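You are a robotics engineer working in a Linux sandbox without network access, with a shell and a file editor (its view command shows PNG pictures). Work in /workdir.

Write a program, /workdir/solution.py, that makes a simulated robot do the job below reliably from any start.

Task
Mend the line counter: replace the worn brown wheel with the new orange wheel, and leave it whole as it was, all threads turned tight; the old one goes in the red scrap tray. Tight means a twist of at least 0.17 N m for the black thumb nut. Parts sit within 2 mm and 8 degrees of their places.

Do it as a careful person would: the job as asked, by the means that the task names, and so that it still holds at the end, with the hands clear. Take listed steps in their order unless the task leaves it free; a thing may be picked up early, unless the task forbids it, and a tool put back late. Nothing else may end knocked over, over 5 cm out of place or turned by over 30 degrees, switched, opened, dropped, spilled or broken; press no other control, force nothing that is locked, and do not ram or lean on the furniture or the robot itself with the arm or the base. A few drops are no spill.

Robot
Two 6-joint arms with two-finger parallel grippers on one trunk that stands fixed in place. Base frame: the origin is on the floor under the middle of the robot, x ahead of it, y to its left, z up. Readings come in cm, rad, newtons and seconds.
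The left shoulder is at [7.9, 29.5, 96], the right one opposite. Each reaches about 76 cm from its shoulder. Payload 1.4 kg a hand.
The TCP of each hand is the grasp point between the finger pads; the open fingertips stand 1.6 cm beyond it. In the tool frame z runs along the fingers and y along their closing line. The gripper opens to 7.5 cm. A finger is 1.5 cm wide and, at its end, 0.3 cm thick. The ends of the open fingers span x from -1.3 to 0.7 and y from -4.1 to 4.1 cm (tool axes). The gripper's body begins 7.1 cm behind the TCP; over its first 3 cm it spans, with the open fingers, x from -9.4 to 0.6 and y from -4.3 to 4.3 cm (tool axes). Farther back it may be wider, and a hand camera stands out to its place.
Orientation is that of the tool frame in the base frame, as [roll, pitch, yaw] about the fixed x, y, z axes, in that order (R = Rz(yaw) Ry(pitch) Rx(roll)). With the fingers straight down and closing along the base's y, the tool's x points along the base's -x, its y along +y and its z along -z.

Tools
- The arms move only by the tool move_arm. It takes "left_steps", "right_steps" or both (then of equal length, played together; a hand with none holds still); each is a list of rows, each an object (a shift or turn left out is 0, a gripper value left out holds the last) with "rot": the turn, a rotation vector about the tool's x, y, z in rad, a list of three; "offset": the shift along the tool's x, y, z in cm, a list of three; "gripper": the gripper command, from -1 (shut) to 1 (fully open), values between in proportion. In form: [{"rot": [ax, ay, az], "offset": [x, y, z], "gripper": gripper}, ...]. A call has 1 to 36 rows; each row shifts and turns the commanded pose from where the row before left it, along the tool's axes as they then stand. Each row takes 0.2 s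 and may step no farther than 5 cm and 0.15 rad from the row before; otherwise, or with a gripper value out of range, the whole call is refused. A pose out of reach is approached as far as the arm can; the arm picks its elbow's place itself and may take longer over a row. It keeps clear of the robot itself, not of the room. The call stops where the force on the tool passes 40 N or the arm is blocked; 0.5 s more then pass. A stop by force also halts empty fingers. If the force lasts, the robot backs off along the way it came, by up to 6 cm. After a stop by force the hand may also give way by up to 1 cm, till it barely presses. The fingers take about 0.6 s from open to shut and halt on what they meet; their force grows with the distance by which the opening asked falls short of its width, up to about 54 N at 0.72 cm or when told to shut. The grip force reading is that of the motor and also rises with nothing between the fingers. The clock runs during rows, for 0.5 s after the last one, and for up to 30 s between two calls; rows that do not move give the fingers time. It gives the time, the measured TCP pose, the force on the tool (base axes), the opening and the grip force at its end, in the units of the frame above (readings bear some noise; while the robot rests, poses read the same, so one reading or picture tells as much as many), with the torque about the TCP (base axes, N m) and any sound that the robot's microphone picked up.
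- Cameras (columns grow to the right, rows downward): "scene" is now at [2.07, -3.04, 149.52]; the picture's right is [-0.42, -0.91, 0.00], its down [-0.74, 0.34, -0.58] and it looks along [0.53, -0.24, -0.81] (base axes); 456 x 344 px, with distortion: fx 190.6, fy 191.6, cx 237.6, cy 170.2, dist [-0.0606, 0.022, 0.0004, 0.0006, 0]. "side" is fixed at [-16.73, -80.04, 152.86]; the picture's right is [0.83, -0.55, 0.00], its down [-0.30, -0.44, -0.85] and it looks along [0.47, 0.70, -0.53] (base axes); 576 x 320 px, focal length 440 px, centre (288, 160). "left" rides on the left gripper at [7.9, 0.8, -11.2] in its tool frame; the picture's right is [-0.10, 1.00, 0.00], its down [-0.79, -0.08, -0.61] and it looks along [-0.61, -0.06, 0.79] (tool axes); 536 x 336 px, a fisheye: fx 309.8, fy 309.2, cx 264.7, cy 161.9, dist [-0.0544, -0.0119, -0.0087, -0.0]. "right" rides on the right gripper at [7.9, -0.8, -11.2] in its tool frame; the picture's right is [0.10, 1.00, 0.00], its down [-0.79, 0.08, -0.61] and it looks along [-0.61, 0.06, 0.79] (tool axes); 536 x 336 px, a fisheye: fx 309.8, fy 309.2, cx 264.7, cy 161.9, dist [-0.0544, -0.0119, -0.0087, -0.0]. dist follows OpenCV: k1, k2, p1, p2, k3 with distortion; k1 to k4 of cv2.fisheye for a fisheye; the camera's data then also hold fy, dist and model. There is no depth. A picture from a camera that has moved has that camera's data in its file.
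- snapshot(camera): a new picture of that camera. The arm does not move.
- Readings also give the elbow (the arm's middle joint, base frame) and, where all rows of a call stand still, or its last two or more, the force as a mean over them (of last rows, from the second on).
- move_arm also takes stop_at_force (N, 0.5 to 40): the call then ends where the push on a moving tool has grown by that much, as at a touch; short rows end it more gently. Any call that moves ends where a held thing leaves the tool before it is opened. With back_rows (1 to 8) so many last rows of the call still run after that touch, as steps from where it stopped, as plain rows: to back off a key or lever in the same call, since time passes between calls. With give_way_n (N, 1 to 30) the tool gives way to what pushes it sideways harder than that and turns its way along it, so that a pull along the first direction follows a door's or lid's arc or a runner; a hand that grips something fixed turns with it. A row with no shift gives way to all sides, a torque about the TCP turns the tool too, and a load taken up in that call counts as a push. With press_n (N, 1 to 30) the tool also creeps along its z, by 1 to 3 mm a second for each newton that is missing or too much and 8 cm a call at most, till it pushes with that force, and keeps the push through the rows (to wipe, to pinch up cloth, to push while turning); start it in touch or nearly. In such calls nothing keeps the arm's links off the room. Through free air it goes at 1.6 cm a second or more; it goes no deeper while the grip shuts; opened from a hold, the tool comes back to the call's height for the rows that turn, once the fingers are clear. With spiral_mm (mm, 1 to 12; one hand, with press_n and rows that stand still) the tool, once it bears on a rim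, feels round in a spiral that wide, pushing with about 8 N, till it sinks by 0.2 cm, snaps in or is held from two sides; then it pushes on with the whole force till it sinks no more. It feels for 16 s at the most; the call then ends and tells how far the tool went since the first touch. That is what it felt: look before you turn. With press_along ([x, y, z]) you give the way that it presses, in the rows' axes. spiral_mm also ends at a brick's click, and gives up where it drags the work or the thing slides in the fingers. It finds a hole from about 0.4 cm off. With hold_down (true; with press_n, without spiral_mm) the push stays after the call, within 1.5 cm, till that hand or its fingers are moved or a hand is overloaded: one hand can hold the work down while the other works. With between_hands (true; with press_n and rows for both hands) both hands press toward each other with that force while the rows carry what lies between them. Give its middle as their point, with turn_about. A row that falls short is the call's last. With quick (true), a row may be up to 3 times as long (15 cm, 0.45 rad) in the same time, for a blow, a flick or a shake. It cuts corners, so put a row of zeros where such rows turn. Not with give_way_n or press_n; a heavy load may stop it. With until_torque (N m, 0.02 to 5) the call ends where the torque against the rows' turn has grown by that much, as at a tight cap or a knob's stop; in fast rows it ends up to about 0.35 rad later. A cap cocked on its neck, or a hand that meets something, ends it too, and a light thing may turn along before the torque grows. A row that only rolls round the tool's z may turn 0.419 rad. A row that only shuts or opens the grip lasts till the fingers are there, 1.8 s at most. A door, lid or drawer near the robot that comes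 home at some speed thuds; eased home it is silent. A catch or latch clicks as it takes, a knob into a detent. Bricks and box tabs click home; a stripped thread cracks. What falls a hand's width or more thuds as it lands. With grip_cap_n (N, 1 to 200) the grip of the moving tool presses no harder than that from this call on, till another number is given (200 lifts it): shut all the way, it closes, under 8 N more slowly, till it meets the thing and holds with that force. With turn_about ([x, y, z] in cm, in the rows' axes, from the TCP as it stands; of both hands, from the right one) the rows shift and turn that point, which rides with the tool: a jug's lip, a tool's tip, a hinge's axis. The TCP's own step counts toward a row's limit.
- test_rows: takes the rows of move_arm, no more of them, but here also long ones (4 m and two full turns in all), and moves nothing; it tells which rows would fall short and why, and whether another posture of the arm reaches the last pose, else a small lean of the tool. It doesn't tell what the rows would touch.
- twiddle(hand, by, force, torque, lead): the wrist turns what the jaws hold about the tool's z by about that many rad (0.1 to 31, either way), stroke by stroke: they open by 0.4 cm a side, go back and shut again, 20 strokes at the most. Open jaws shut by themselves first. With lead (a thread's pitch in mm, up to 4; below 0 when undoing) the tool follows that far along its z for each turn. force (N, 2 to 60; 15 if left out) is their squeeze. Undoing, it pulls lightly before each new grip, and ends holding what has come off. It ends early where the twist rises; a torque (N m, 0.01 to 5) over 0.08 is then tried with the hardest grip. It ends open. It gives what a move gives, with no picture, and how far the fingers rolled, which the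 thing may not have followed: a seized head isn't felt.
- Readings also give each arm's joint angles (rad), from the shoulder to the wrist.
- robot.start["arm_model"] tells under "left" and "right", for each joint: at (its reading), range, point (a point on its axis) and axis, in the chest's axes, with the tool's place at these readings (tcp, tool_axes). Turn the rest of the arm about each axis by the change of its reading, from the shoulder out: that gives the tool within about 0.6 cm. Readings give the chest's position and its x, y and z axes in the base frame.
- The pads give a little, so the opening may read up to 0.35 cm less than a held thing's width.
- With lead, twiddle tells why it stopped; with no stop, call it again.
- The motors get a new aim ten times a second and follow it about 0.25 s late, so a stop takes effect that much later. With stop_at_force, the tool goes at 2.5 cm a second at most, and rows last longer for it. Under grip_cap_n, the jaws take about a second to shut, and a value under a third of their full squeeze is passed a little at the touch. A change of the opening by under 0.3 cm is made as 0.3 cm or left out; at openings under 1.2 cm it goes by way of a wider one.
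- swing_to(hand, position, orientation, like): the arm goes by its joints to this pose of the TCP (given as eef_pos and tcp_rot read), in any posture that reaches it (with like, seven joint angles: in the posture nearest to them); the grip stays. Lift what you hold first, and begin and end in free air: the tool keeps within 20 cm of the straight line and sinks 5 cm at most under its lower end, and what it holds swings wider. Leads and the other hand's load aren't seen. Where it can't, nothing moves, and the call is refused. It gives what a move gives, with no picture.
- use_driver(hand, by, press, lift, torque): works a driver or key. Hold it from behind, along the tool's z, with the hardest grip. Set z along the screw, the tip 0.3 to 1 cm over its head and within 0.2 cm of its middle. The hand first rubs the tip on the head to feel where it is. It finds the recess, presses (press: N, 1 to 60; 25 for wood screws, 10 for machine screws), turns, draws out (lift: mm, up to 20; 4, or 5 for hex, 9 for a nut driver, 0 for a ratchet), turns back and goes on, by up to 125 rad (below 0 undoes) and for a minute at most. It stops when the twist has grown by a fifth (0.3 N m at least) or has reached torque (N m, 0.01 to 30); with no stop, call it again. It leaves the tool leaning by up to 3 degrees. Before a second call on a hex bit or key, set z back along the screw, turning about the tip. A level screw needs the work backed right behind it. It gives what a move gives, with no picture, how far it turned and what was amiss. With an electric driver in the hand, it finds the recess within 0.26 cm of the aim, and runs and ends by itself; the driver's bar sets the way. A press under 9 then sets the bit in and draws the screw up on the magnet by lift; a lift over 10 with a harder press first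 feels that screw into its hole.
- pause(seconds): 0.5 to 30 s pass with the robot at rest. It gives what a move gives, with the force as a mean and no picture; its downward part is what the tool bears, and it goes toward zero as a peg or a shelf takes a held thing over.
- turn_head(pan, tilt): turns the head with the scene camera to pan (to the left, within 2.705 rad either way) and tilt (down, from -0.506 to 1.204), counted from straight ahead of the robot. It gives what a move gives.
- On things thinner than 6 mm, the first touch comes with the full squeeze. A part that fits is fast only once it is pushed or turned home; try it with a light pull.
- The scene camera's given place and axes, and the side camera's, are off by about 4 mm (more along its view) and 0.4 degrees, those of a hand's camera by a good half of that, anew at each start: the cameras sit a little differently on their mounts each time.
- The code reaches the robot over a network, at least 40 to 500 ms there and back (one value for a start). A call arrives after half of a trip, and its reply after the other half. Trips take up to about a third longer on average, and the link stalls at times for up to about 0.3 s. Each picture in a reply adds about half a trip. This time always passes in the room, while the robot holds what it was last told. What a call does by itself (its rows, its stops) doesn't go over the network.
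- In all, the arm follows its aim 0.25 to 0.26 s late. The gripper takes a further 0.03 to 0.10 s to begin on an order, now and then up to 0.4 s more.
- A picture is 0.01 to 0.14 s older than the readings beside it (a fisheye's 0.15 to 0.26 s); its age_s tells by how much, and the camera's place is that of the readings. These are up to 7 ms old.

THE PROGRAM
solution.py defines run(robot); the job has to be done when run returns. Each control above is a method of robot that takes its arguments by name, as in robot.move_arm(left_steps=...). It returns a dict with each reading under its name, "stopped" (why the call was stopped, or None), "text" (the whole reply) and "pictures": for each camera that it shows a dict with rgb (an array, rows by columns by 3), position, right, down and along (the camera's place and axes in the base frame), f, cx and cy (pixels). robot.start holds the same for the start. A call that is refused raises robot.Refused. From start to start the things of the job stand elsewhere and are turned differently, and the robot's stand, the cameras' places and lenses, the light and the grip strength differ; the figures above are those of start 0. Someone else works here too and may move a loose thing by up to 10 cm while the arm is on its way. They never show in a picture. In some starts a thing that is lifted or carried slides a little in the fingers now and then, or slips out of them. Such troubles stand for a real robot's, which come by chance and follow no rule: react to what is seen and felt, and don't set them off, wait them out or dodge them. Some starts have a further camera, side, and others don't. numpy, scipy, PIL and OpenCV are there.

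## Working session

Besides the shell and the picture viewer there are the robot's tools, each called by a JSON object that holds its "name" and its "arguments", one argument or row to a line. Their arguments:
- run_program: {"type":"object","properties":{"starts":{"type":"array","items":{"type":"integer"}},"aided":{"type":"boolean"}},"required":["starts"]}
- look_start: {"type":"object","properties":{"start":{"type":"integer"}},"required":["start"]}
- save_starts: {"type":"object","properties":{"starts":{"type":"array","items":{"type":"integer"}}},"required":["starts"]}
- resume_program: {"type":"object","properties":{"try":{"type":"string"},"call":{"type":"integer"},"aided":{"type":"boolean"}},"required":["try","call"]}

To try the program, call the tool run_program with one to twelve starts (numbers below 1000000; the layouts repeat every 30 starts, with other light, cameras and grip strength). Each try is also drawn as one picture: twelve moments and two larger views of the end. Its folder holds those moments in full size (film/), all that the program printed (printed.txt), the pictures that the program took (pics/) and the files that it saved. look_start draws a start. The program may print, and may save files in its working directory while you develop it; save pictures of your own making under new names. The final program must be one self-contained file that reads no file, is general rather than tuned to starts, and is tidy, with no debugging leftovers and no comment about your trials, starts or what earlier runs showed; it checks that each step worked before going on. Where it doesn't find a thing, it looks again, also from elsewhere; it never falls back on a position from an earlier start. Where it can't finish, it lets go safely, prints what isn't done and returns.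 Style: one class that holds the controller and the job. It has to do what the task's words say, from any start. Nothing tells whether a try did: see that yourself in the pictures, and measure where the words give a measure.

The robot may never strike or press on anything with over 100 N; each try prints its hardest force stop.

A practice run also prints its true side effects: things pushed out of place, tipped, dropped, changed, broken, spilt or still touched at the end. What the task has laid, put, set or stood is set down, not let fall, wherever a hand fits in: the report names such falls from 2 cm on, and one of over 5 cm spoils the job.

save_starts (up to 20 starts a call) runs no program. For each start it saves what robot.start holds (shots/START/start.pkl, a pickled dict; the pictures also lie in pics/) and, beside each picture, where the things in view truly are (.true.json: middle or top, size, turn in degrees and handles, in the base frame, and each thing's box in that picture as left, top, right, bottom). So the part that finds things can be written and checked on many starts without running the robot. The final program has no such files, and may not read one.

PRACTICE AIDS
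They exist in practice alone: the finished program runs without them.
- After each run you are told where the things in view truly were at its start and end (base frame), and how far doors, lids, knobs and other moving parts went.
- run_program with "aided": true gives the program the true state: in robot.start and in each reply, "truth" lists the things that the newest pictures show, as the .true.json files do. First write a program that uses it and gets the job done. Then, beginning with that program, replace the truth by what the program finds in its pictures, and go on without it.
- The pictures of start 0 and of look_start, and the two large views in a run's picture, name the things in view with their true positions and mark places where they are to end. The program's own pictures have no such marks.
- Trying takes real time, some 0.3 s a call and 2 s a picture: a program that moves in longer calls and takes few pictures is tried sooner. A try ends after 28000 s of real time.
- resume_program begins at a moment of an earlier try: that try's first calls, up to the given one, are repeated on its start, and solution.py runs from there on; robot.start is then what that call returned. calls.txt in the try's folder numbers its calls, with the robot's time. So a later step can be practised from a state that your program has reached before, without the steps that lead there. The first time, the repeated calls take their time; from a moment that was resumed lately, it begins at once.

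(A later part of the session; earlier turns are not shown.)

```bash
            if self.load_height() > before + 0.5:
                return
            point[2] = min(point[2] + PITCH * (high - low) / (2 * np.pi), PARTS[name].pin - 0.3)
            self.regrip(point, plan, high, low)
        raise RuntimeError(f'the {name} does not come off')

    def regrip(self, point, plan, first, last):
        self.relax()
        self.where[self.load.name], self.load = frame(point), None
        self.play([], rest=1, gap=plan.gap)
        self.stroke(point, plan.grasp, first, last)

    def screw_on(self, name, plan):
        """Starts the nut in hand on its stud and turns it down till it is tight."""
        spec, (low, high) = PARTS[name], plan.span
        point = np.r_[spec.seat[:2], spec.pin - 0.3]
        for _ in range(4):
            self.thread_on(high)
            self.stroke(point - (0, 0, 0.2), self.load.grasp, high, low)
            before = self.load_height()
            self.glide(level(point + (0, 0, 0.7), low) @ self.load.grasp, step=0.3)
            if self.load_height() < before + 0.35:
                break
        else:
            raise InterruptedError(f'the {name} does not take the thread')
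        turned = high - low
        while turned < 9 * 2 * np.pi:
            point[2] = max(point[2] - PITCH * (high - low) / (2 * np.pi), spec.seat[2])
            self.regrip(point, plan, low, high)
            self.play([], rest=4, gap=0, grip_cap_n=15)
            if not self.grips(plan.width):
                raise InterruptedError(f'the fingers missed the {name}')
            self.take(name, plan, inv(level(point, high)) @ self.true())
            self.stroke(point, self.load.grasp, high, low)
            turned += high - low
            if abs(self.felt('moment')[2]) > TIGHT:
                self.release(spec.seat[2])
                self.where[name] = frame(spec.seat)
                self.seated.add(name)
                return
        raise RuntimeError(f'the {name} does not get tight')

    # ------------------------------------------------------------ the job

    def move(self, name, goal):
        """One try at taking a part to the table, the tray or its seat."""
        plan = self.approach(name, goal)
        if 'nut' in name and name in self.seated:
            self.unscrew(name, plan)
        else:
            self.pick(name, plan)
        if goal != 'seat':
            self.set_down(goal, plan.end_yaw - plan.turn)
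        elif 'nut' in name:
            self.screw_on(name, plan)
        else:
            self.seat(plan.end_yaw - plan.turn)
        pic = self.look()
        if not (self.on_seat(pic, name) if goal == 'seat' else self.spot(pic, name)):
            print(f'The {name} is not seen where it was put.')

    def recover(self):
        """After a failed try: the hand is empty and clear."""
        if self.load:
            self.set_down('table', 0.0)
        else:
            self.play([], rest=2, gap=min(self.felt('finger_gap') + 1.5, 7.5))
            self.glide(raised(self.true(), 3), step=1.5)

    def step(self, name, goal):
        for _ in range(6):
            try:
                return self.move(name, goal)
            except InterruptedError as trouble:
                print(f'Trying again: {trouble}.')
                self.recover()
        raise RuntimeError(f'the {name} could not be brought to the {goal}')

    def mend(self):
        self.survey()
        for name in 'bridge', 'gear', 'spacer', 'left nut', 'right nut':
            self.reserve(name)
        for name, goal in STEPS:
            if goal == 'tray' and 'tray' not in self.where:
                self.seek('tray')
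            self.step(name, goal)
        self.retire()


def run(robot):
    Mender(robot).mend()
E
python3 - <<'E'
s=open('/workdir/dev/lib.py').read()
s=s.replace("from itertools import product\n","from functools import lru_cache\nfrom itertools import product\n")
s=s.replace('''def edge_points(solids):''','''@lru_cache(None)
def hand(gap):
    """The fingers, the gripper's body and the camera on its bracket, in the tool frame."""
    camera = [(x, y, z) for x, z in ((9.9, -9.7), (6.0, -12.6), (8.0, -15.2), (11.9, -12.3)) for y in (-3.2, 3.2)]
    bracket = [(x, y, z) for x, z in ((0.6, -11), (0.6, -16), (8.0, -15.2), (6.0, -12.6)) for y in (-2, 2)]
    return fingers(gap) + [solid('finger', camera, False), solid('finger', bracket, False)]


def edge_points(solids):''')
open('/workdir/dev/lib.py','w').write(s)
E
cat > dev/harness.py <<'E'


# ======================= development harness (never part of the final program)
import pickle, base64, time as _time, builtins, traceback
np.set_printoptions(precision=2, suppress=True, linewidth=200)
class Proxy:
    def __init__(s, robot):
        s.r = robot; s.start = robot.start; s.Refused = robot.Refused; s.log = []; s.truth = robot.start.get('truth', []); s.t = robot.start.get('time')
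    def __getattr__(s, name):
        def f(**k):
            r = getattr(s.r, name)(**k)
            s.log.append((name, k, {a: b for a, b in r.items() if a != 'text'}))
            s.truth = r.get('truth', s.truth); s.t = r.get('time', s.t)
            if r.get('stopped'): LOG('  STOPPED', r['stopped'][:110])
            for a, b in r.items():
                if 'out of reach' in a or 'sound' in a or 'heard' in a or 'microphone' in a: LOG('  KEY', a, b)
            return r
        return f
LOGF = open('dbg.txt', 'w'); PROXY = None; STATES = {}
def LOG(*a): builtins.print(f'{len(PROXY.log):4d} {PROXY.t:6.1f}', *a, file=LOGF, flush=True)
def print(*a): builtins.print(f'[{len(PROXY.log)}]', *a); LOG('PRINT', *a)
TRUE = {'left nut': 'nut', 'right nut': 'nut', 'bridge': 'bridge', 'gear': 'gear', 'spacer': 'spacer', 'old wheel': 'brown', 'new wheel': 'orange', 'tray': 'red scrap'}
class Dev(Mender):
    W = None
    def truth(s, name, near=None):
        """true underside middle in the true counter frame, yaw, tilt"""
        ts = [t for t in PROXY.truth if TRUE[name] in t['name'] and 'centre' in t]
        if s.W is None or not ts: return None
        out = [(apply(inv(s.W), t['centre']) - (0, 0, PARTS[name].height / 2), t['yaw'], t['tilt']) for t in ts]
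        near = s.where[name][:3, 3] if near is None and name in s.where else near
        return min(out, key=lambda o: norm(o[0] - near) if near is not None else 0)
    def state(s):
        return pickle.dumps({k: v for k, v in vars(s).items() if k not in ('robot', 'shapes', 'edges')})
    def mark(s, tag):
        STATES[len(PROXY.log)] = s.state(); LOG('MARK', tag)
    def survey(s):
        b = [t for t in PROXY.truth if 'bridge' in t['name']]
        if b: s.W = level((*b[0]['centre'][:2], 74), np.radians(b[0]['yaw'] + 90))
        Mender.survey(s)
        LOG('counter', s.counter[:3, 3], np.degrees(yaw_of(s.counter)).round(1), {k: s.where[k][:2, 3] for k in ('tray', 'new wheel') if k in s.where})
    def step(s, name, goal):
        s.todo = STEPS.index((name, goal)) if (name, goal) in STEPS else s.todo
        s.mark(f'===== {s.todo} {name} -> {goal}'); return Mender.step(s, name, goal)
    def plan(s, name, goal):
        t = _time.time(); p = Mender.plan(s, name, goal)
        LOG('plan', p and (p.arm.side, 'tilt %.0f' % np.degrees(np.arccos(-p.grasp[2, 2])), np.degrees([p.yaw, p.end_yaw, *getattr(p, 'span', [])]).round(), 'cost %.1f' % p.cost), 'to', s.target(name, goal)[:3, 3], '%.1fs' % (_time.time() - t)); return p
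    def look(s):
        a = s.true(); pic = Mender.look(s); b = s.true(); f = pic.counter
        STATES[len(PROXY.log)] = s.state()
        LOG('  look good %.2f share %.2f n %d' % (f.good, f.share, f.count), 'tip', apply(b, FINGERTIP), 'moved', (apply(b, FINGERTIP) - apply(a, FINGERTIP)) * 10); return pic
    def sight(s, pic, name, guess, spread, reach=0):
        f = Mender.sight(s, pic, name, guess, spread, reach)
        LOG('   sight', name, 'good %.2f share %.2f n %d' % (f.good, f.share, f.count), f.pose[:3, 3], 'moved', (f.pose - guess)[:3, 3] * 10, 'rot', np.degrees(turn_of(f.pose)).round(1), 'true', s.truth(name, f.pose[:3, 3])); return f
    def settle(s, pose):
        n = len(PROXY.log); Mender.settle(s, pose)
        LOG('  settle', len(PROXY.log) - n, 'miss', s.miss(s.to_read(s.arm, pose)) * 10, 'bias', s.arm.bias * 10)
    def glide(s, *poses, **k):
        try: Mender.glide(s, *poses, **k)
        finally:
            if k.get('step', 2) < 0.5:
                LOG('  glide miss', s.miss(s.to_read(s.arm, poses[-1])) * 10, 'F', s.felt('contact_force'), *(('load', (s.true() @ inv(s.load.grasp))[:3, 3], 'true', s.truth(s.load.name)) if s.load else ()))
    def stroke(s, point, grasp, first, last, **k):
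        Mender.stroke(s, point, grasp, first, last, **k)
        LOG('  stroke', (s.true() @ inv(grasp))[:3, 3] - point, 'M', s.felt('moment'), 'grip', s.felt('finger_gap'), s.felt('gripper_force'), 'true', s.truth('left nut', point))
    def calibrate(s):
        Mender.calibrate(s); LOG('mount', twist_of(s.arm.mount @ inv(MOUNTS[s.arm.side])) * (10, 10, 10, 57, 57, 57))
BLOB = None
def run(robot):
    global PROXY
    PROXY = Proxy(robot)
    try:
        if BLOB is None: Dev(PROXY).mend()
        else:
            m = Dev.__new__(Dev); vars(m).update(pickle.loads(base64.b64decode(BLOB))); m.robot = PROXY
            m.shapes = {'stand': stand(), **{name: shape(name) for name in PARTS}}; m.edges = {n: edge_points(v) for n, v in m.shapes.items()}
            resume(m)
    except Exception:
        LOG(traceback.format_exc()); builtins.print(traceback.format_exc()[-600:])
    finally:
        pickle.dump((robot.start, PROXY.log, STATES), open('log.pkl', 'wb'))
def resume(m):
    for name, goal in STEPS[m.todo:]: m.step(name, goal)
    m.retire()
E
cat > dev/build.sh <<'E'
#!/bin/bash
# build.sh final | dev | resume RUN CALL [EXP.py]
cd /workdir
cat dev/lib.py dev/job.py > solution.py
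[ "$1" = final ] && exit
cat dev/harness.py >> solution.py
if [ "$1" = resume ]; then
python3 -c "
import pickle,base64
print('BLOB =',repr(base64.b64encode(pickle.load(open('runs/$2/log.pkl','rb'))[2][$3]).decode()))" >> solution.py
[ -n "$4" ] && cat $4 >> solution.py
fi
python3 -c "import ast;ast.parse(open('solution.py').read())"
E
chmod +x dev/build.sh; dev/build.sh dev
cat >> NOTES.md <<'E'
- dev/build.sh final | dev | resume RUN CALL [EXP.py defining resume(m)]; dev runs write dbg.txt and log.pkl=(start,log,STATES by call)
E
cat > /tmp/t1.py <<'E'
import sys,pickle,json,glob,time; sys.path.insert(0,'/workdir/dev')
exec(open('/workdir/dev/lib.py').read()+open('/workdir/dev/job.py').read())
np.set_printoptions(precision=1,suppress=True,linewidth=200)
for s in range(30):
    st=pickle.load(open(f'/workdir/shots/{s}/start.pkl','rb'))
    rb=SimpleNamespace(start=st,snapshot=lambda camera:st); m=Mender(rb)
    th={t['name']:t for f in glob.glob(f'/workdir/shots/{s}/pics/*.true.json') for t in json.load(open(f))['things']}
    ok=m.map_table(m.picture('scene')); b=th['dial bridge']
    print(s,ok,m.counter[:2,3]-b['centre'][:2],round(np.degrees(yaw_of(m.counter))-b['yaw']-90,1),[(m.counter@m.where[k])[:2,3]-th[n]['centre'][:2] if k in m.where else None for k,n in(('tray','red scrap tray'),('new wheel','new orange wheel'))],len(m.backdrop))
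E
python3 /tmp/t1.py
```

```text
0 True [-0.1  0.5] 0.0 [None, array([-0.9, -1.2])] 2200
1 True [0.5 0.1] 0.0 [array([1.2, 0.2]), array([ 0.1, -0.8])] 1456
2 True [0.9 1.3] 0.0 [array([1.7, 1. ]), array([-0.3,  1. ])] 1185
3 True [0.8 0.9] 0.0 [array([1.2, 0.7]), array([0.1, 0.1])] 1847
4 True [0.5 0.5] 0.0 [array([1.1, 0.5]), array([-0.5, -0.5])] 1986
5 True [0.5 1. ] 2.0 [None, None] 1842
6 True [0.1 0.5] -1.5 [array([-0.3,  3.9]), None] 1832
7 True [0.5 0.7] 0.0 [array([1. , 0.7]), array([-0.5, -0.9])] 1309
8 True [0.1 0.9] 0.0 [array([0.8, 0.5]), array([-1.4,  1. ])] 1745
9 True [0.1 0.7] 0.0 [array([0.9, 0.5]), None] 1740
10 True [0.5 0.3] 0.0 [array([1.3, 0.7]), None] 1585
11 True [-0.1  0.3] 0.0 [array([-1.7,  1.1]), None] 1961
12 True [0.9 0.7] 0.0 [array([1.7, 0.4]), None] 1545
13 True [-0.2  1. ] 2.3 [None, array([-1.5, -0.8])] 2384
14 True [ 0.7 -0.1] 0.0 [None, array([-0.1, -1.3])] 1734
15 True [0.5 0.3] 0.0 [array([1.3, 0.1]), array([0.3, 0.3])] 1322
16 False [-6.5 -4.5] 0.0 [None, None] 0
17 True [0.9 0.9] 0.0 [array([1.6, 0.3]), array([ 2. , -1.5])] 1419
18 True [0.5 0.7] 0.0 [array([0.2, 2.2]), None] 1635
19 True [0.2 0.1] 0.0 [array([-0.8,  0.9]), array([-1. , -0.6])] 1926
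20 True [0.1 1.1] 0.0 [array([0.6, 1. ]), None] 1634
21 True [0.8 0.5] 0.0 [array([0.1, 2.5]), None] 1646
22 True [0.5 0.3] 0.0 [array([1., 1.]), None] 1809
23 True [0.5 0.7] 0.0 [array([1.3, 0.5]), array([-0.9,  0.6])] 1632
24 True [-0.2  0.1] 0.0 [array([0.3, 0. ]), array([-1.7, -0.4])] 1613
25 True [0.8 1.7] 0.0 [array([-0.5,  3.3]), array([-1.1,  0.3])] 1979
26 True [0.9 0.1] 0.0 [array([ 1.8, -0.2]), None] 1859
27 True [-0.1  0.7] 0.0 [array([0.5, 0.2]), None] 1805
28 True [0.8 0.1] 0.0 [array([ 1.5, -0.1]), None] 1631
29 True [0.3 0.7] 0.0 [array([0.8, 0.1]), None] 1552
```

```bash
cd /workdir && ls && ls dev && cat dev/build.sh && wc -l dev/*.py
```

```text
dev
pics
runs
shots
show_truth.py
solution.py
start0
base0.py
base1.py
build.sh
bundle.py
cam.py
ex.py
fing.py
harness.py
job.py
kin.py
lib.py
mk.sh
model.py
res.sh
sheet.py
show.py
vis.py
#!/bin/bash
# build.sh final | dev | resume RUN CALL [EXP.py]
cd /workdir
cat dev/lib.py dev/job.py > solution.py
[ "$1" = final ] && exit
cat dev/harness.py >> solution.py
if [ "$1" = resume ]; then
python3 -c "
import pickle,base64
print('BLOB =',repr(base64.b64encode(pickle.load(open('runs/$2/log.pkl','rb'))[2][$3]).decode()))" >> solution.py
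[ -n "$4" ] && cat $4 >> solution.py
fi
python3 -c "import ast;ast.parse(open('solution.py').read())"
   36 dev/base0.py
    2 dev/base1.py
   44 dev/bundle.py
   20 dev/cam.py
  127 dev/ex.py
   52 dev/fing.py
   83 dev/harness.py
  747 dev/job.py
   35 dev/kin.py
  369 dev/lib.py
   54 dev/model.py
   14 dev/sheet.py
    8 dev/show.py
  201 dev/vis.py
 1792 total
```

```bash
cd /workdir && cat dev/lib.py
```

```text
"""Replaces the worn wheel of a line counter.

The head camera maps the table. The hand cameras then fit a model of the counter and its parts to
the edges in their pictures, which tells where the hands truly are and how a part sits in the fingers.

Lengths are in cm and angles in rad. Poses are 4 x 4 matrices and, unless they are called "read",
lie in the counter's frame: origin on the table under the axle, x away from the robot, y along the bridge.
"""
from functools import lru_cache
from itertools import product
from types import SimpleNamespace

import cv2
import numpy as np
from numpy.linalg import inv, norm
from scipy.spatial import ConvexHull
from scipy.spatial.transform import Rotation


# ---------------------------------------------------------------- poses and kinematics

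def frame(shift=(0, 0, 0), turn=(0, 0, 0)):
    """A pose from a position and a rotation vector or matrix."""
    pose = np.eye(4)
    pose[:3, :3] = turn if np.ndim(turn) == 2 else cv2.Rodrigues(np.array(turn, float))[0]
    pose[:3, 3] = shift
    return pose


def level(point, yaw=0.0):
    return frame(point, (0, 0, yaw))


def apply(pose, points):
    return np.asarray(points, float) @ pose[:3, :3].T + pose[:3, 3]


def turn_of(pose):
    return cv2.Rodrigues(np.ascontiguousarray(pose[:3, :3]))[0][:, 0]


def twist_of(pose):
    return np.r_[pose[:3, 3], turn_of(pose)]


def yaw_of(pose):
    """Heading of a part or of the hand, told by its y axis."""
    return np.arctan2(-pose[0, 1], pose[1, 1])


def wrap(angle):
    return (angle + np.pi) % (2 * np.pi) - np.pi


def line(start, end, step, turn_step):
    """Evenly spaced poses after start, up to and including end."""
    shift, turn = end[:3, 3] - start[:3, 3], turn_of(inv(start) @ end)
    count = max(1, int(np.ceil(max(norm(shift) / step, norm(turn) / turn_step))))
    return [frame(shift * part) @ start @ frame(turn=turn * part) for part in np.arange(1, count + 1) / count]


def forward(arm, joints):
    """The read pose of the tool, and the twist about the base's origin that each joint gives it."""
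    pose, points, axes = np.eye(4), [], []
    for point, axis, angle in zip(arm.points, arm.axes, joints - arm.home):
        points.append(apply(pose, point))
        axes.append(pose[:3, :3] @ axis)
        link = frame(turn=axis * angle)
        link[:3, 3] = point - link[:3, :3] @ point
        pose = pose @ link
    return pose @ arm.home_pose, np.c_[np.cross(points, axes), axes].T


def solve(arm, pose, joints):
    """Joint angles for a read pose, and their least distance from a limit (negative if out of reach)."""
    scale = np.array([1, 1, 1, 20, 20, 20])
    for _ in range(25):
        reached, twists = forward(arm, joints)
        miss = np.r_[pose[:3, 3] - reached[:3, 3], turn_of(pose @ inv(reached))] * scale
        if norm(miss) < 0.002:
            return joints, min((joints - arm.limits[0]).min(), (arm.limits[1] - joints).min())
        slope = about(reached[:3, 3]) @ twists * scale[:, None]
        step = np.linalg.solve(slope.T @ slope + 0.5 * np.eye(6), slope.T @ miss)
        joints = np.clip(joints + step / max(1, np.abs(step).max() / 0.4), *arm.limits)
    return joints, -1.0


def about(point):
    """Turns a twist about the origin into the same motion told at this point."""
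    matrix = np.eye(6)
    matrix[:3, 3:] = np.cross(point, np.eye(3))
    return matrix


# ---------------------------------------------------------------- what things look like

# Tones (see tone) relative to that of the table's wood.
PALETTE = {'wood': (0, 0, 0), 'green': (-0.18, -1.27, -0.34), 'black': (-1.15, -0.6, -0.52),
           'white': (0.4, -0.52, -0.46), 'brown': (-0.65, 0.1, -0.08), 'brass': (-0.35, 0.45, 0.95),
           'orange': (-0.05, 1.3, 0.7), 'red': (-0.6, 2.4, -0.3), 'cloth': (0, -1.3, 0.7),
           'steel': (-0.2, -0.7, -0.42), 'bright': (0.2, -0.56, -0.49), 'finger': (-1.06, -0.46, -0.41)}
COLOURS, TONES = list(PALETTE), np.array(list(PALETTE.values()))
WOOD_TONE = np.array([4.8, 0.5, 0.47])
PLATE_TOP, TRAY_FLOOR = 1.2, 0.4


def solid(colour, corners, fitted=True):
    """A convex body. One that is not fitted only hides what lies behind it."""
    hull = ConvexHull(corners)
    planes = hull.equations
    face, corner = np.nonzero(hull.neighbors > np.arange(len(planes))[:, None])
    faces = planes[np.c_[face, hull.neighbors[face, corner]]]
    edges = hull.points[np.c_[hull.simplices[face, (corner + 1) % 3], hull.simplices[face, (corner + 2) % 3]]]
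    sharp = (faces[:, 0, :3] * faces[:, 1, :3]).sum(1) < 1 - 1e-8
    middle = hull.points.mean(0)
    return SimpleNamespace(colour=COLOURS.index(colour), fitted=fitted, edges=edges[sharp], faces=faces[sharp],
                           planes=np.unique(planes.round(7), axis=0), middle=middle,
                           radius=norm(hull.points - middle, axis=1).max())


def rod(colour, at, radius, low, high, bevel=0.0, half=(0, 0), fitted=True):
    """An upright cylinder; with half, a block whose corners are rounded with that radius."""
    count = 32 if radius > 0.75 else 16
    angles = (np.arange(count) + 0.5) * 2 * np.pi / count
    ring = np.c_[np.cos(angles), np.sin(angles)]
    rings = [(radius, low), (radius, high - bevel), (radius - bevel, high)]
    corners = [np.c_[np.sign(ring) * half + ring * r * (1 + 3.3 / count ** 2), np.full(count, z)] for r, z in rings]
    return solid(colour, np.vstack(corners) + at, fitted)


def stand():
    """The fixed part of the counter: plate, roller, axle, screws and posts."""
    origin = np.zeros(3)
    solids = [rod('green', (0.75, 0, 0), 0.02, 0, 1.2, half=(4.8, 7.46)), rod('white', (3.67, 0, 0), 0.8, 1.85, 3.32),
              rod('steel', origin, 0.8, 1.2, 1.72, fitted=False), rod('bright', origin, 0.8, 1.72, 1.75),
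              rod('steel', origin, 0.4, 1.2, 6.08, fitted=False), rod('bright', origin, 0.4, 6.08, 6.18, 0.09)]
    solids += [rod('bright', (x, y, 0), 0.28, 1.2, 1.5, 0.05) for x, y in product((-3.17, 4.67), (-6.5, 6.5))]
    for at in (0, -5.8, 0), (0, 5.8, 0):
        solids += [rod('steel', at, 0.7, 1.2, 5.54, fitted=False), rod('bright', at, 0.7, 5.54, 5.56),
                   rod('bright', at, 0.26, 5.6, 7.52, 0.08)]
    return solids


def shape(name, at=(0, 0, 0)):
    """The solids of a loose thing that has the middle of its underside at this point."""
    if 'nut' in name:
        return [rod('black', at, 1.26, 0.42, 1.4, 0.05), rod('black', at, 0.7, 0, 0.42, fitted=False)]
    if 'wheel' in name:
        return [rod(PARTS[name].colour, at, 2.6, 0, 1.6, 0.07), rod('bright', at, 1.8, 1.59, 1.61)]
    if name == 'bridge':
        return [rod('green', at, 0.82, 0, 1, half=(0.68, 6.18)), rod('black', at, 0.15, 1, 2.8, 0.1, (1.23, 1.82)),
                rod('white', np.add(at, (0.285, 0, 0)), 0.01, 2.8, 2.81, half=(0.56, 1.52))]
    if name == 'tray':
        walls = [((0, side * 4.85, 0), (5.5, 0)) for side in (-1, 1)] + [((side * 5.85, 0, 0), (0, 4.5)) for side in (-1, 1)]
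        return [rod('red', np.add(at, middle), 0.15, 0, 3, half=half) for middle, half in walls] + [
            rod('red', at, 0.3, 0, TRAY_FLOOR, half=(5.5, 4.5))]
    return [rod(PARTS[name].colour, at, PARTS[name].radius, 0, 1)]


def fingers(gap):
    """The fingers and the gripper's body, in the tool frame."""
    sections = [(1.69, 0.56, -0.66, 0.3, 0.01), (-0.91, 0.6, -2.83, 0.69, 0.07), (-3.91, 0.95, -4.65, 1.52, 0.07),
                (-7.1, 1.2, -6.5, 2.9, 0.07)]
    solids = [solid('finger', list(product((-9.4, 1), (-4.3, 4.3), (-6.6, -13))), False)]
    for side, index in product((-1, 1), range(3)):
        corners = [(x, side * (gap / 2 + y), z) for z, front, back, thick, inset in sections[index:index + 2]
                   for x, y in ((front, inset), (front, thick), (back, inset), (back, 0.3))]
        solids.append(solid('finger', corners, index < 2))
    return solids


@lru_cache(None)
def hand(gap):
    """The fingers, the gripper's body and the camera on its bracket, in the tool frame."""
    camera = [(x, y, z) for x, z in ((9.9, -9.7), (6.0, -12.6), (8.0, -15.2), (11.9, -12.3)) for y in (-3.2, 3.2)]
    bracket = [(x, y, z) for x, z in ((0.6, -11), (0.6, -16), (8.0, -15.2), (6.0, -12.6)) for y in (-2, 2)]
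    return fingers(gap) + [solid('finger', camera, False), solid('finger', bracket, False)]


def edge_points(solids):
    """Points all along the edges of these solids."""
    edges = np.vstack([s.edges for s in solids])
    points = edges[:, :1] + (edges[:, 1:] - edges[:, :1]) * np.linspace(0, 1, 20)[:, None]
    return np.unique((points.reshape(-1, 3) / 0.2).round(), axis=0) * 0.2


def part(colour, radius, height, hold=0.0, seat=(0, 0, 0), pin=6.2):
    """hold: height of the fingertips over its underside; pin: height of the top of its axle or stud."""
    return SimpleNamespace(colour=colour, radius=radius, height=height, hold=hold, seat=np.array(seat, float), pin=pin)


PARTS = {'left nut': part('black', 1.26, 1.4, 0.4, (0, 5.8, 6.6), 7.5),
         'right nut': part('black', 1.26, 1.4, 0.4, (0, -5.8, 6.6), 7.5),
         'bridge': part('green', 2.0, 2.8, 1.4, (0, 0, 5.6), 7.5),
         'gear': part('brass', 1.47, 1.0, 0.2, (0, 0, 4.4)),
         'spacer': part('white', 0.85, 1.0, 0.2, (0, 0, 3.4)),
         'old wheel': part('brown', 2.6, 1.6, 0.3, (0, 0, 1.8)),
         'new wheel': part('orange', 2.6, 1.6, 0.3, (0, 0, 1.8)),
         'tray': part('red', 6.0, 3.0)}


# ---------------------------------------------------------------- fitting solids to a picture

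def tone(rgb):
    """Log brightness and two log colour ratios: light and colour cast only add to these."""
    log = np.log(rgb + 10)
    return np.stack([log.mean(-1), 3 * (log[..., 0] - log[..., 1]), 1.5 * (log[..., 1] - log[..., 2])], -1)


def project(pic, points):
    """Pixels of points given in the camera's frame."""
    k = pic.dist
    off = np.hypot(points[..., 0], points[..., 1]) + 1e-9
    if pic.model == 'fisheye':
        t = np.arctan2(off, points[..., 2])
        t = t * (1 + k[0] * t ** 2 + k[1] * t ** 4 + k[2] * t ** 6 + k[3] * t ** 8)
    else:
        t = off / np.maximum(points[..., 2], 1e-3)
        t = t * (1 + k[0] * t ** 2 + k[1] * t ** 4 + k[4] * t ** 6)
    return points[..., :2] * (t / off)[..., None] * (pic.f, pic.fy) + (pic.cx, pic.cy)


def rays(pic, pixels):
    """Unit directions of a hand camera's pixels."""
    k = pic.dist
    flat = (pixels - (pic.cx, pic.cy)) / (pic.f, pic.fy)
    off = t = norm(flat, axis=-1) + 1e-9
    for _ in range(6):
        t = np.minimum(off / (1 + k[0] * t ** 2 + k[1] * t ** 4 + k[2] * t ** 6 + k[3] * t ** 8), 1.3)
    return np.concatenate([flat * (np.sin(t) / off)[..., None], np.cos(t)[..., None]], -1)


def in_view(pic, points, pixels):
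    height, width = pic.rgb.shape[:2]
    inside = ((pixels > 3) & (pixels < (width - 4, height - 4))).all(-1)
    return inside & (points[..., 2] > 0.5 * norm(points, axis=-1))


def sample(image, pixels):
    pixels = pixels.astype(np.float32)
    return cv2.remap(image, pixels[..., 0], pixels[..., 1], cv2.INTER_LINEAR, borderMode=cv2.BORDER_REPLICATE)


def cast(scene, directions):
    """Depth and index (-1 for none) of the first of the (solid, pose in the camera's frame) that each ray hits."""
    depth, which = np.full(len(directions), np.inf), np.full(len(directions), -1)
    for index, (body, pose) in enumerate(scene):
        middle = apply(pose, body.middle)
        near = np.nonzero(middle @ middle - (directions @ middle) ** 2 < body.radius ** 2)[0]
        normals = body.planes[:, :3] @ pose[:3, :3].T
        along = directions[near] @ normals.T
        reach = (normals @ pose[:3, 3] - body.planes[:, 3]) / np.where(np.abs(along) < 1e-9, 1e-9, along)
        enter = np.where(along < 0, reach, -np.inf).max(1)
        hit = (enter > 0) & (enter < np.where(along >= 0, reach, np.inf).min(1)) & (enter < depth[near])
        depth[near[hit]], which[near[hit]] = enter[hit], index
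    return depth, which


def outline(pic, solids, pose, others, step=2.5):
    """The points of the solids' silhouettes that ought to show, with the step in tone across each."""
    eye, marks = inv(pose)[:, 3], []
    for index, body in enumerate(solids):
        facing = body.faces @ eye > 0
        edges = body.edges[facing[:, 0] != facing[:, 1]]
        if not body.fitted or not len(edges):
            continue
        ends = project(pic, apply(pose, edges))
        length = norm(ends[:, 1] - ends[:, 0], axis=1) + 1e-9
        total = np.cumsum(length)
        at = np.arange(step / 2, total[-1], step)
        edge = np.searchsorted(total, at)
        along = edges[edge, 0] - edges[edge, 1]
        points = edges[edge, 1] + along * ((total[edge] - at) / length[edge])[:, None]
        marks.append(np.c_[points, along / norm(along, axis=1)[:, None], body.middle - points, np.full(len(at), index)])
    marks = np.vstack(marks)
    points, owner = marks[:, :3], marks[:, 9]
    seen = apply(pose, points)
    pixels = project(pic, seen)
    tangent, inward = (project(pic, apply(pose, points + 0.01 * marks[:, k:k + 3])) - pixels for k in (3, 6))
    normals = tangent[:, ::-1] * (1, -1) / (norm(tangent, axis=1)[:, None] + 1e-12)
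    normals *= -np.sign((inward * normals).sum(1))[:, None]
    scene = [(body, pose) for body in solids] + others
    across = np.array([-1.5, -0.4, 0.4, 1.5, -4.5, 4.5])[:, None, None]
    depth, which = (a.reshape(6, -1) for a in cast(scene, rays(pic, pixels + across * normals).reshape(-1, 3)))
    colour = np.array([body.colour for body, _ in scene] + [0])[which]
    finger = colour == COLOURS.index('finger')
    keep = (in_view(pic, seen, pixels) & (which[1] == owner) & (depth[2] > norm(seen, axis=1) - 0.3)
            & (colour[0] == colour[1]) & (colour[1] != colour[2]) & (colour[2] == colour[3])
            & (finger[1] | ~finger.any(0)))
    return SimpleNamespace(points=points[keep], pixels=pixels[keep], normals=normals[keep], share=keep.mean(),
                           steps=(TONES[colour[2]] - TONES[colour[1]])[keep])


def likeness(change, steps):
    """How much of the expected step in tone a change holds."""
    size = norm(steps, axis=-1)
    along = (change * steps).sum(-1) / size
    return np.maximum(along - 0.5 * np.sqrt(np.maximum((change ** 2).sum(-1) - along ** 2, 0)), 0) / size


def match(pic, edge, reach):
    """For each outline point: how far out along its normal the picture's edge lies, and how clear that is."""
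    def profile(image, offsets):
        return sample(image, edge.pixels[:, None] + offsets[..., None] * edge.normals[:, None])

    offsets = np.arange(-reach - 1.5, reach + 1.51, 0.5)
    tones, offsets = profile(pic.tone, offsets), offsets[3:-3]
    score = likeness(tones[:, 6:] - tones[:, :-6], edge.steps[:, None])
    rows = np.arange(len(score))
    best = (np.sqrt(score) * np.exp(-0.5 * (offsets / reach) ** 2)).argmax(1)
    for way in (1, -1) * 4:
        beside = np.clip(best + way, 0, len(offsets) - 1)
        best = np.where(score[rows, beside] > score[rows, best], beside, best)
    found, window = offsets[best], np.arange(-2, 2.01, 0.5)
    for _ in range(2):
        rgb = profile(pic.soft, found[:, None] + window)
        jump, shade = rgb[:, -1] - rgb[:, 0], rgb.mean(1) / norm(rgb.mean(1), axis=1, keepdims=True).clip(1)
        contrast = jump - 0.8 * shade * (jump * shade).sum(1, keepdims=True)
        slope = np.maximum(np.diff((rgb * contrast[:, None]).sum(2), axis=1), 0) ** 2 + 1e-9
        found = found + slope @ (window[1:] - 0.25) / slope.sum(1)
    score = score[rows, best]
    return found, np.clip(score / 0.35, 0, 1) * (score > 0.12)


def search(pic, solids, pose, others, reach, rolls=(0,), scales=(1,)):
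    """Slides, rolls and scales the outline over the picture to where it matches best."""
    edge = outline(pic, solids, pose, others, step=4)
    if len(edge.points) < 6:
        return pose
    pitch = 2 if reach <= 24 else 3
    tones = cv2.GaussianBlur(pic.tone, (0, 0), pitch / 2)
    shifts = np.array(list(product(np.arange(-reach, reach + 0.1, pitch), repeat=2)))
    middle = apply(pose, edge.points.mean(0))
    view, across, options = middle / norm(middle), pitch * edge.normals[:, None], []
    for roll, scale in product(rolls, scales):
        tried = frame(middle * (scale - 1), view * roll) @ pose
        pixels = project(pic, apply(tried, edge.points))[:, None] + shifts
        score = likeness(sample(tones, pixels + across) - sample(tones, pixels - across), edge.steps[:, None])
        score = np.minimum(score, 0.5).sum(0) * (1 - 0.15 * (shifts ** 2).sum(1) / reach ** 2)
        swing = np.cross(view, rays(pic, project(pic, middle) + shifts[score.argmax()]))
        options.append((score.max(), frame(turn=swing) @ tried))
    return max(options, key=lambda option: option[0])[1]


def fit(pic, solids, pose, others, prior, spread):
    """Refines a pose in the camera's frame; spread is the prior's doubt in each shift and turn of the body.

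    Gives the pose, the share of the visible outline that matches (good), the share that is visible,
    the number of matched points and the information matrix of the match."""
    stiffness = np.diag(1 / np.square(spread))
    for reach in 6, 4, 3, 2.5:
        edge = outline(pic, solids, pose, others)
        if len(edge.points) < 8:
            return SimpleNamespace(pose=prior, good=0.0, share=0.0, count=0, information=np.zeros((6, 6)))
        found, clear = match(pic, edge, reach)
        goal = edge.pixels + found[:, None] * edge.normals
        for cut in reach * np.array([1.5, 1, 0.7, 0.7]):
            seen = apply(pose, edge.points)
            pixels = project(pic, seen)
            miss = ((goal - pixels) * edge.normals).sum(1)
            slope = np.stack([((project(pic, seen + 0.01 * axis) - pixels) * edge.normals).sum(1) / 0.01
                              for axis in pose[:3, :3].T], 1)
            slope = np.c_[slope, np.cross(edge.points, slope)]
            weight = clear * np.maximum(1 - (miss / cut) ** 2, 0) ** 2
            information = slope.T @ (slope * weight[:, None])
            pull = slope.T @ (weight * miss) - stiffness @ twist_of(inv(prior) @ pose)
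            pose = pose @ frame(*np.split(np.linalg.solve(information + stiffness, pull), 2))
    matched = (clear > 0) & (np.abs(miss) < 1.3)
    return SimpleNamespace(pose=pose, good=matched.mean(), share=edge.share, count=matched.sum(), information=information)
```

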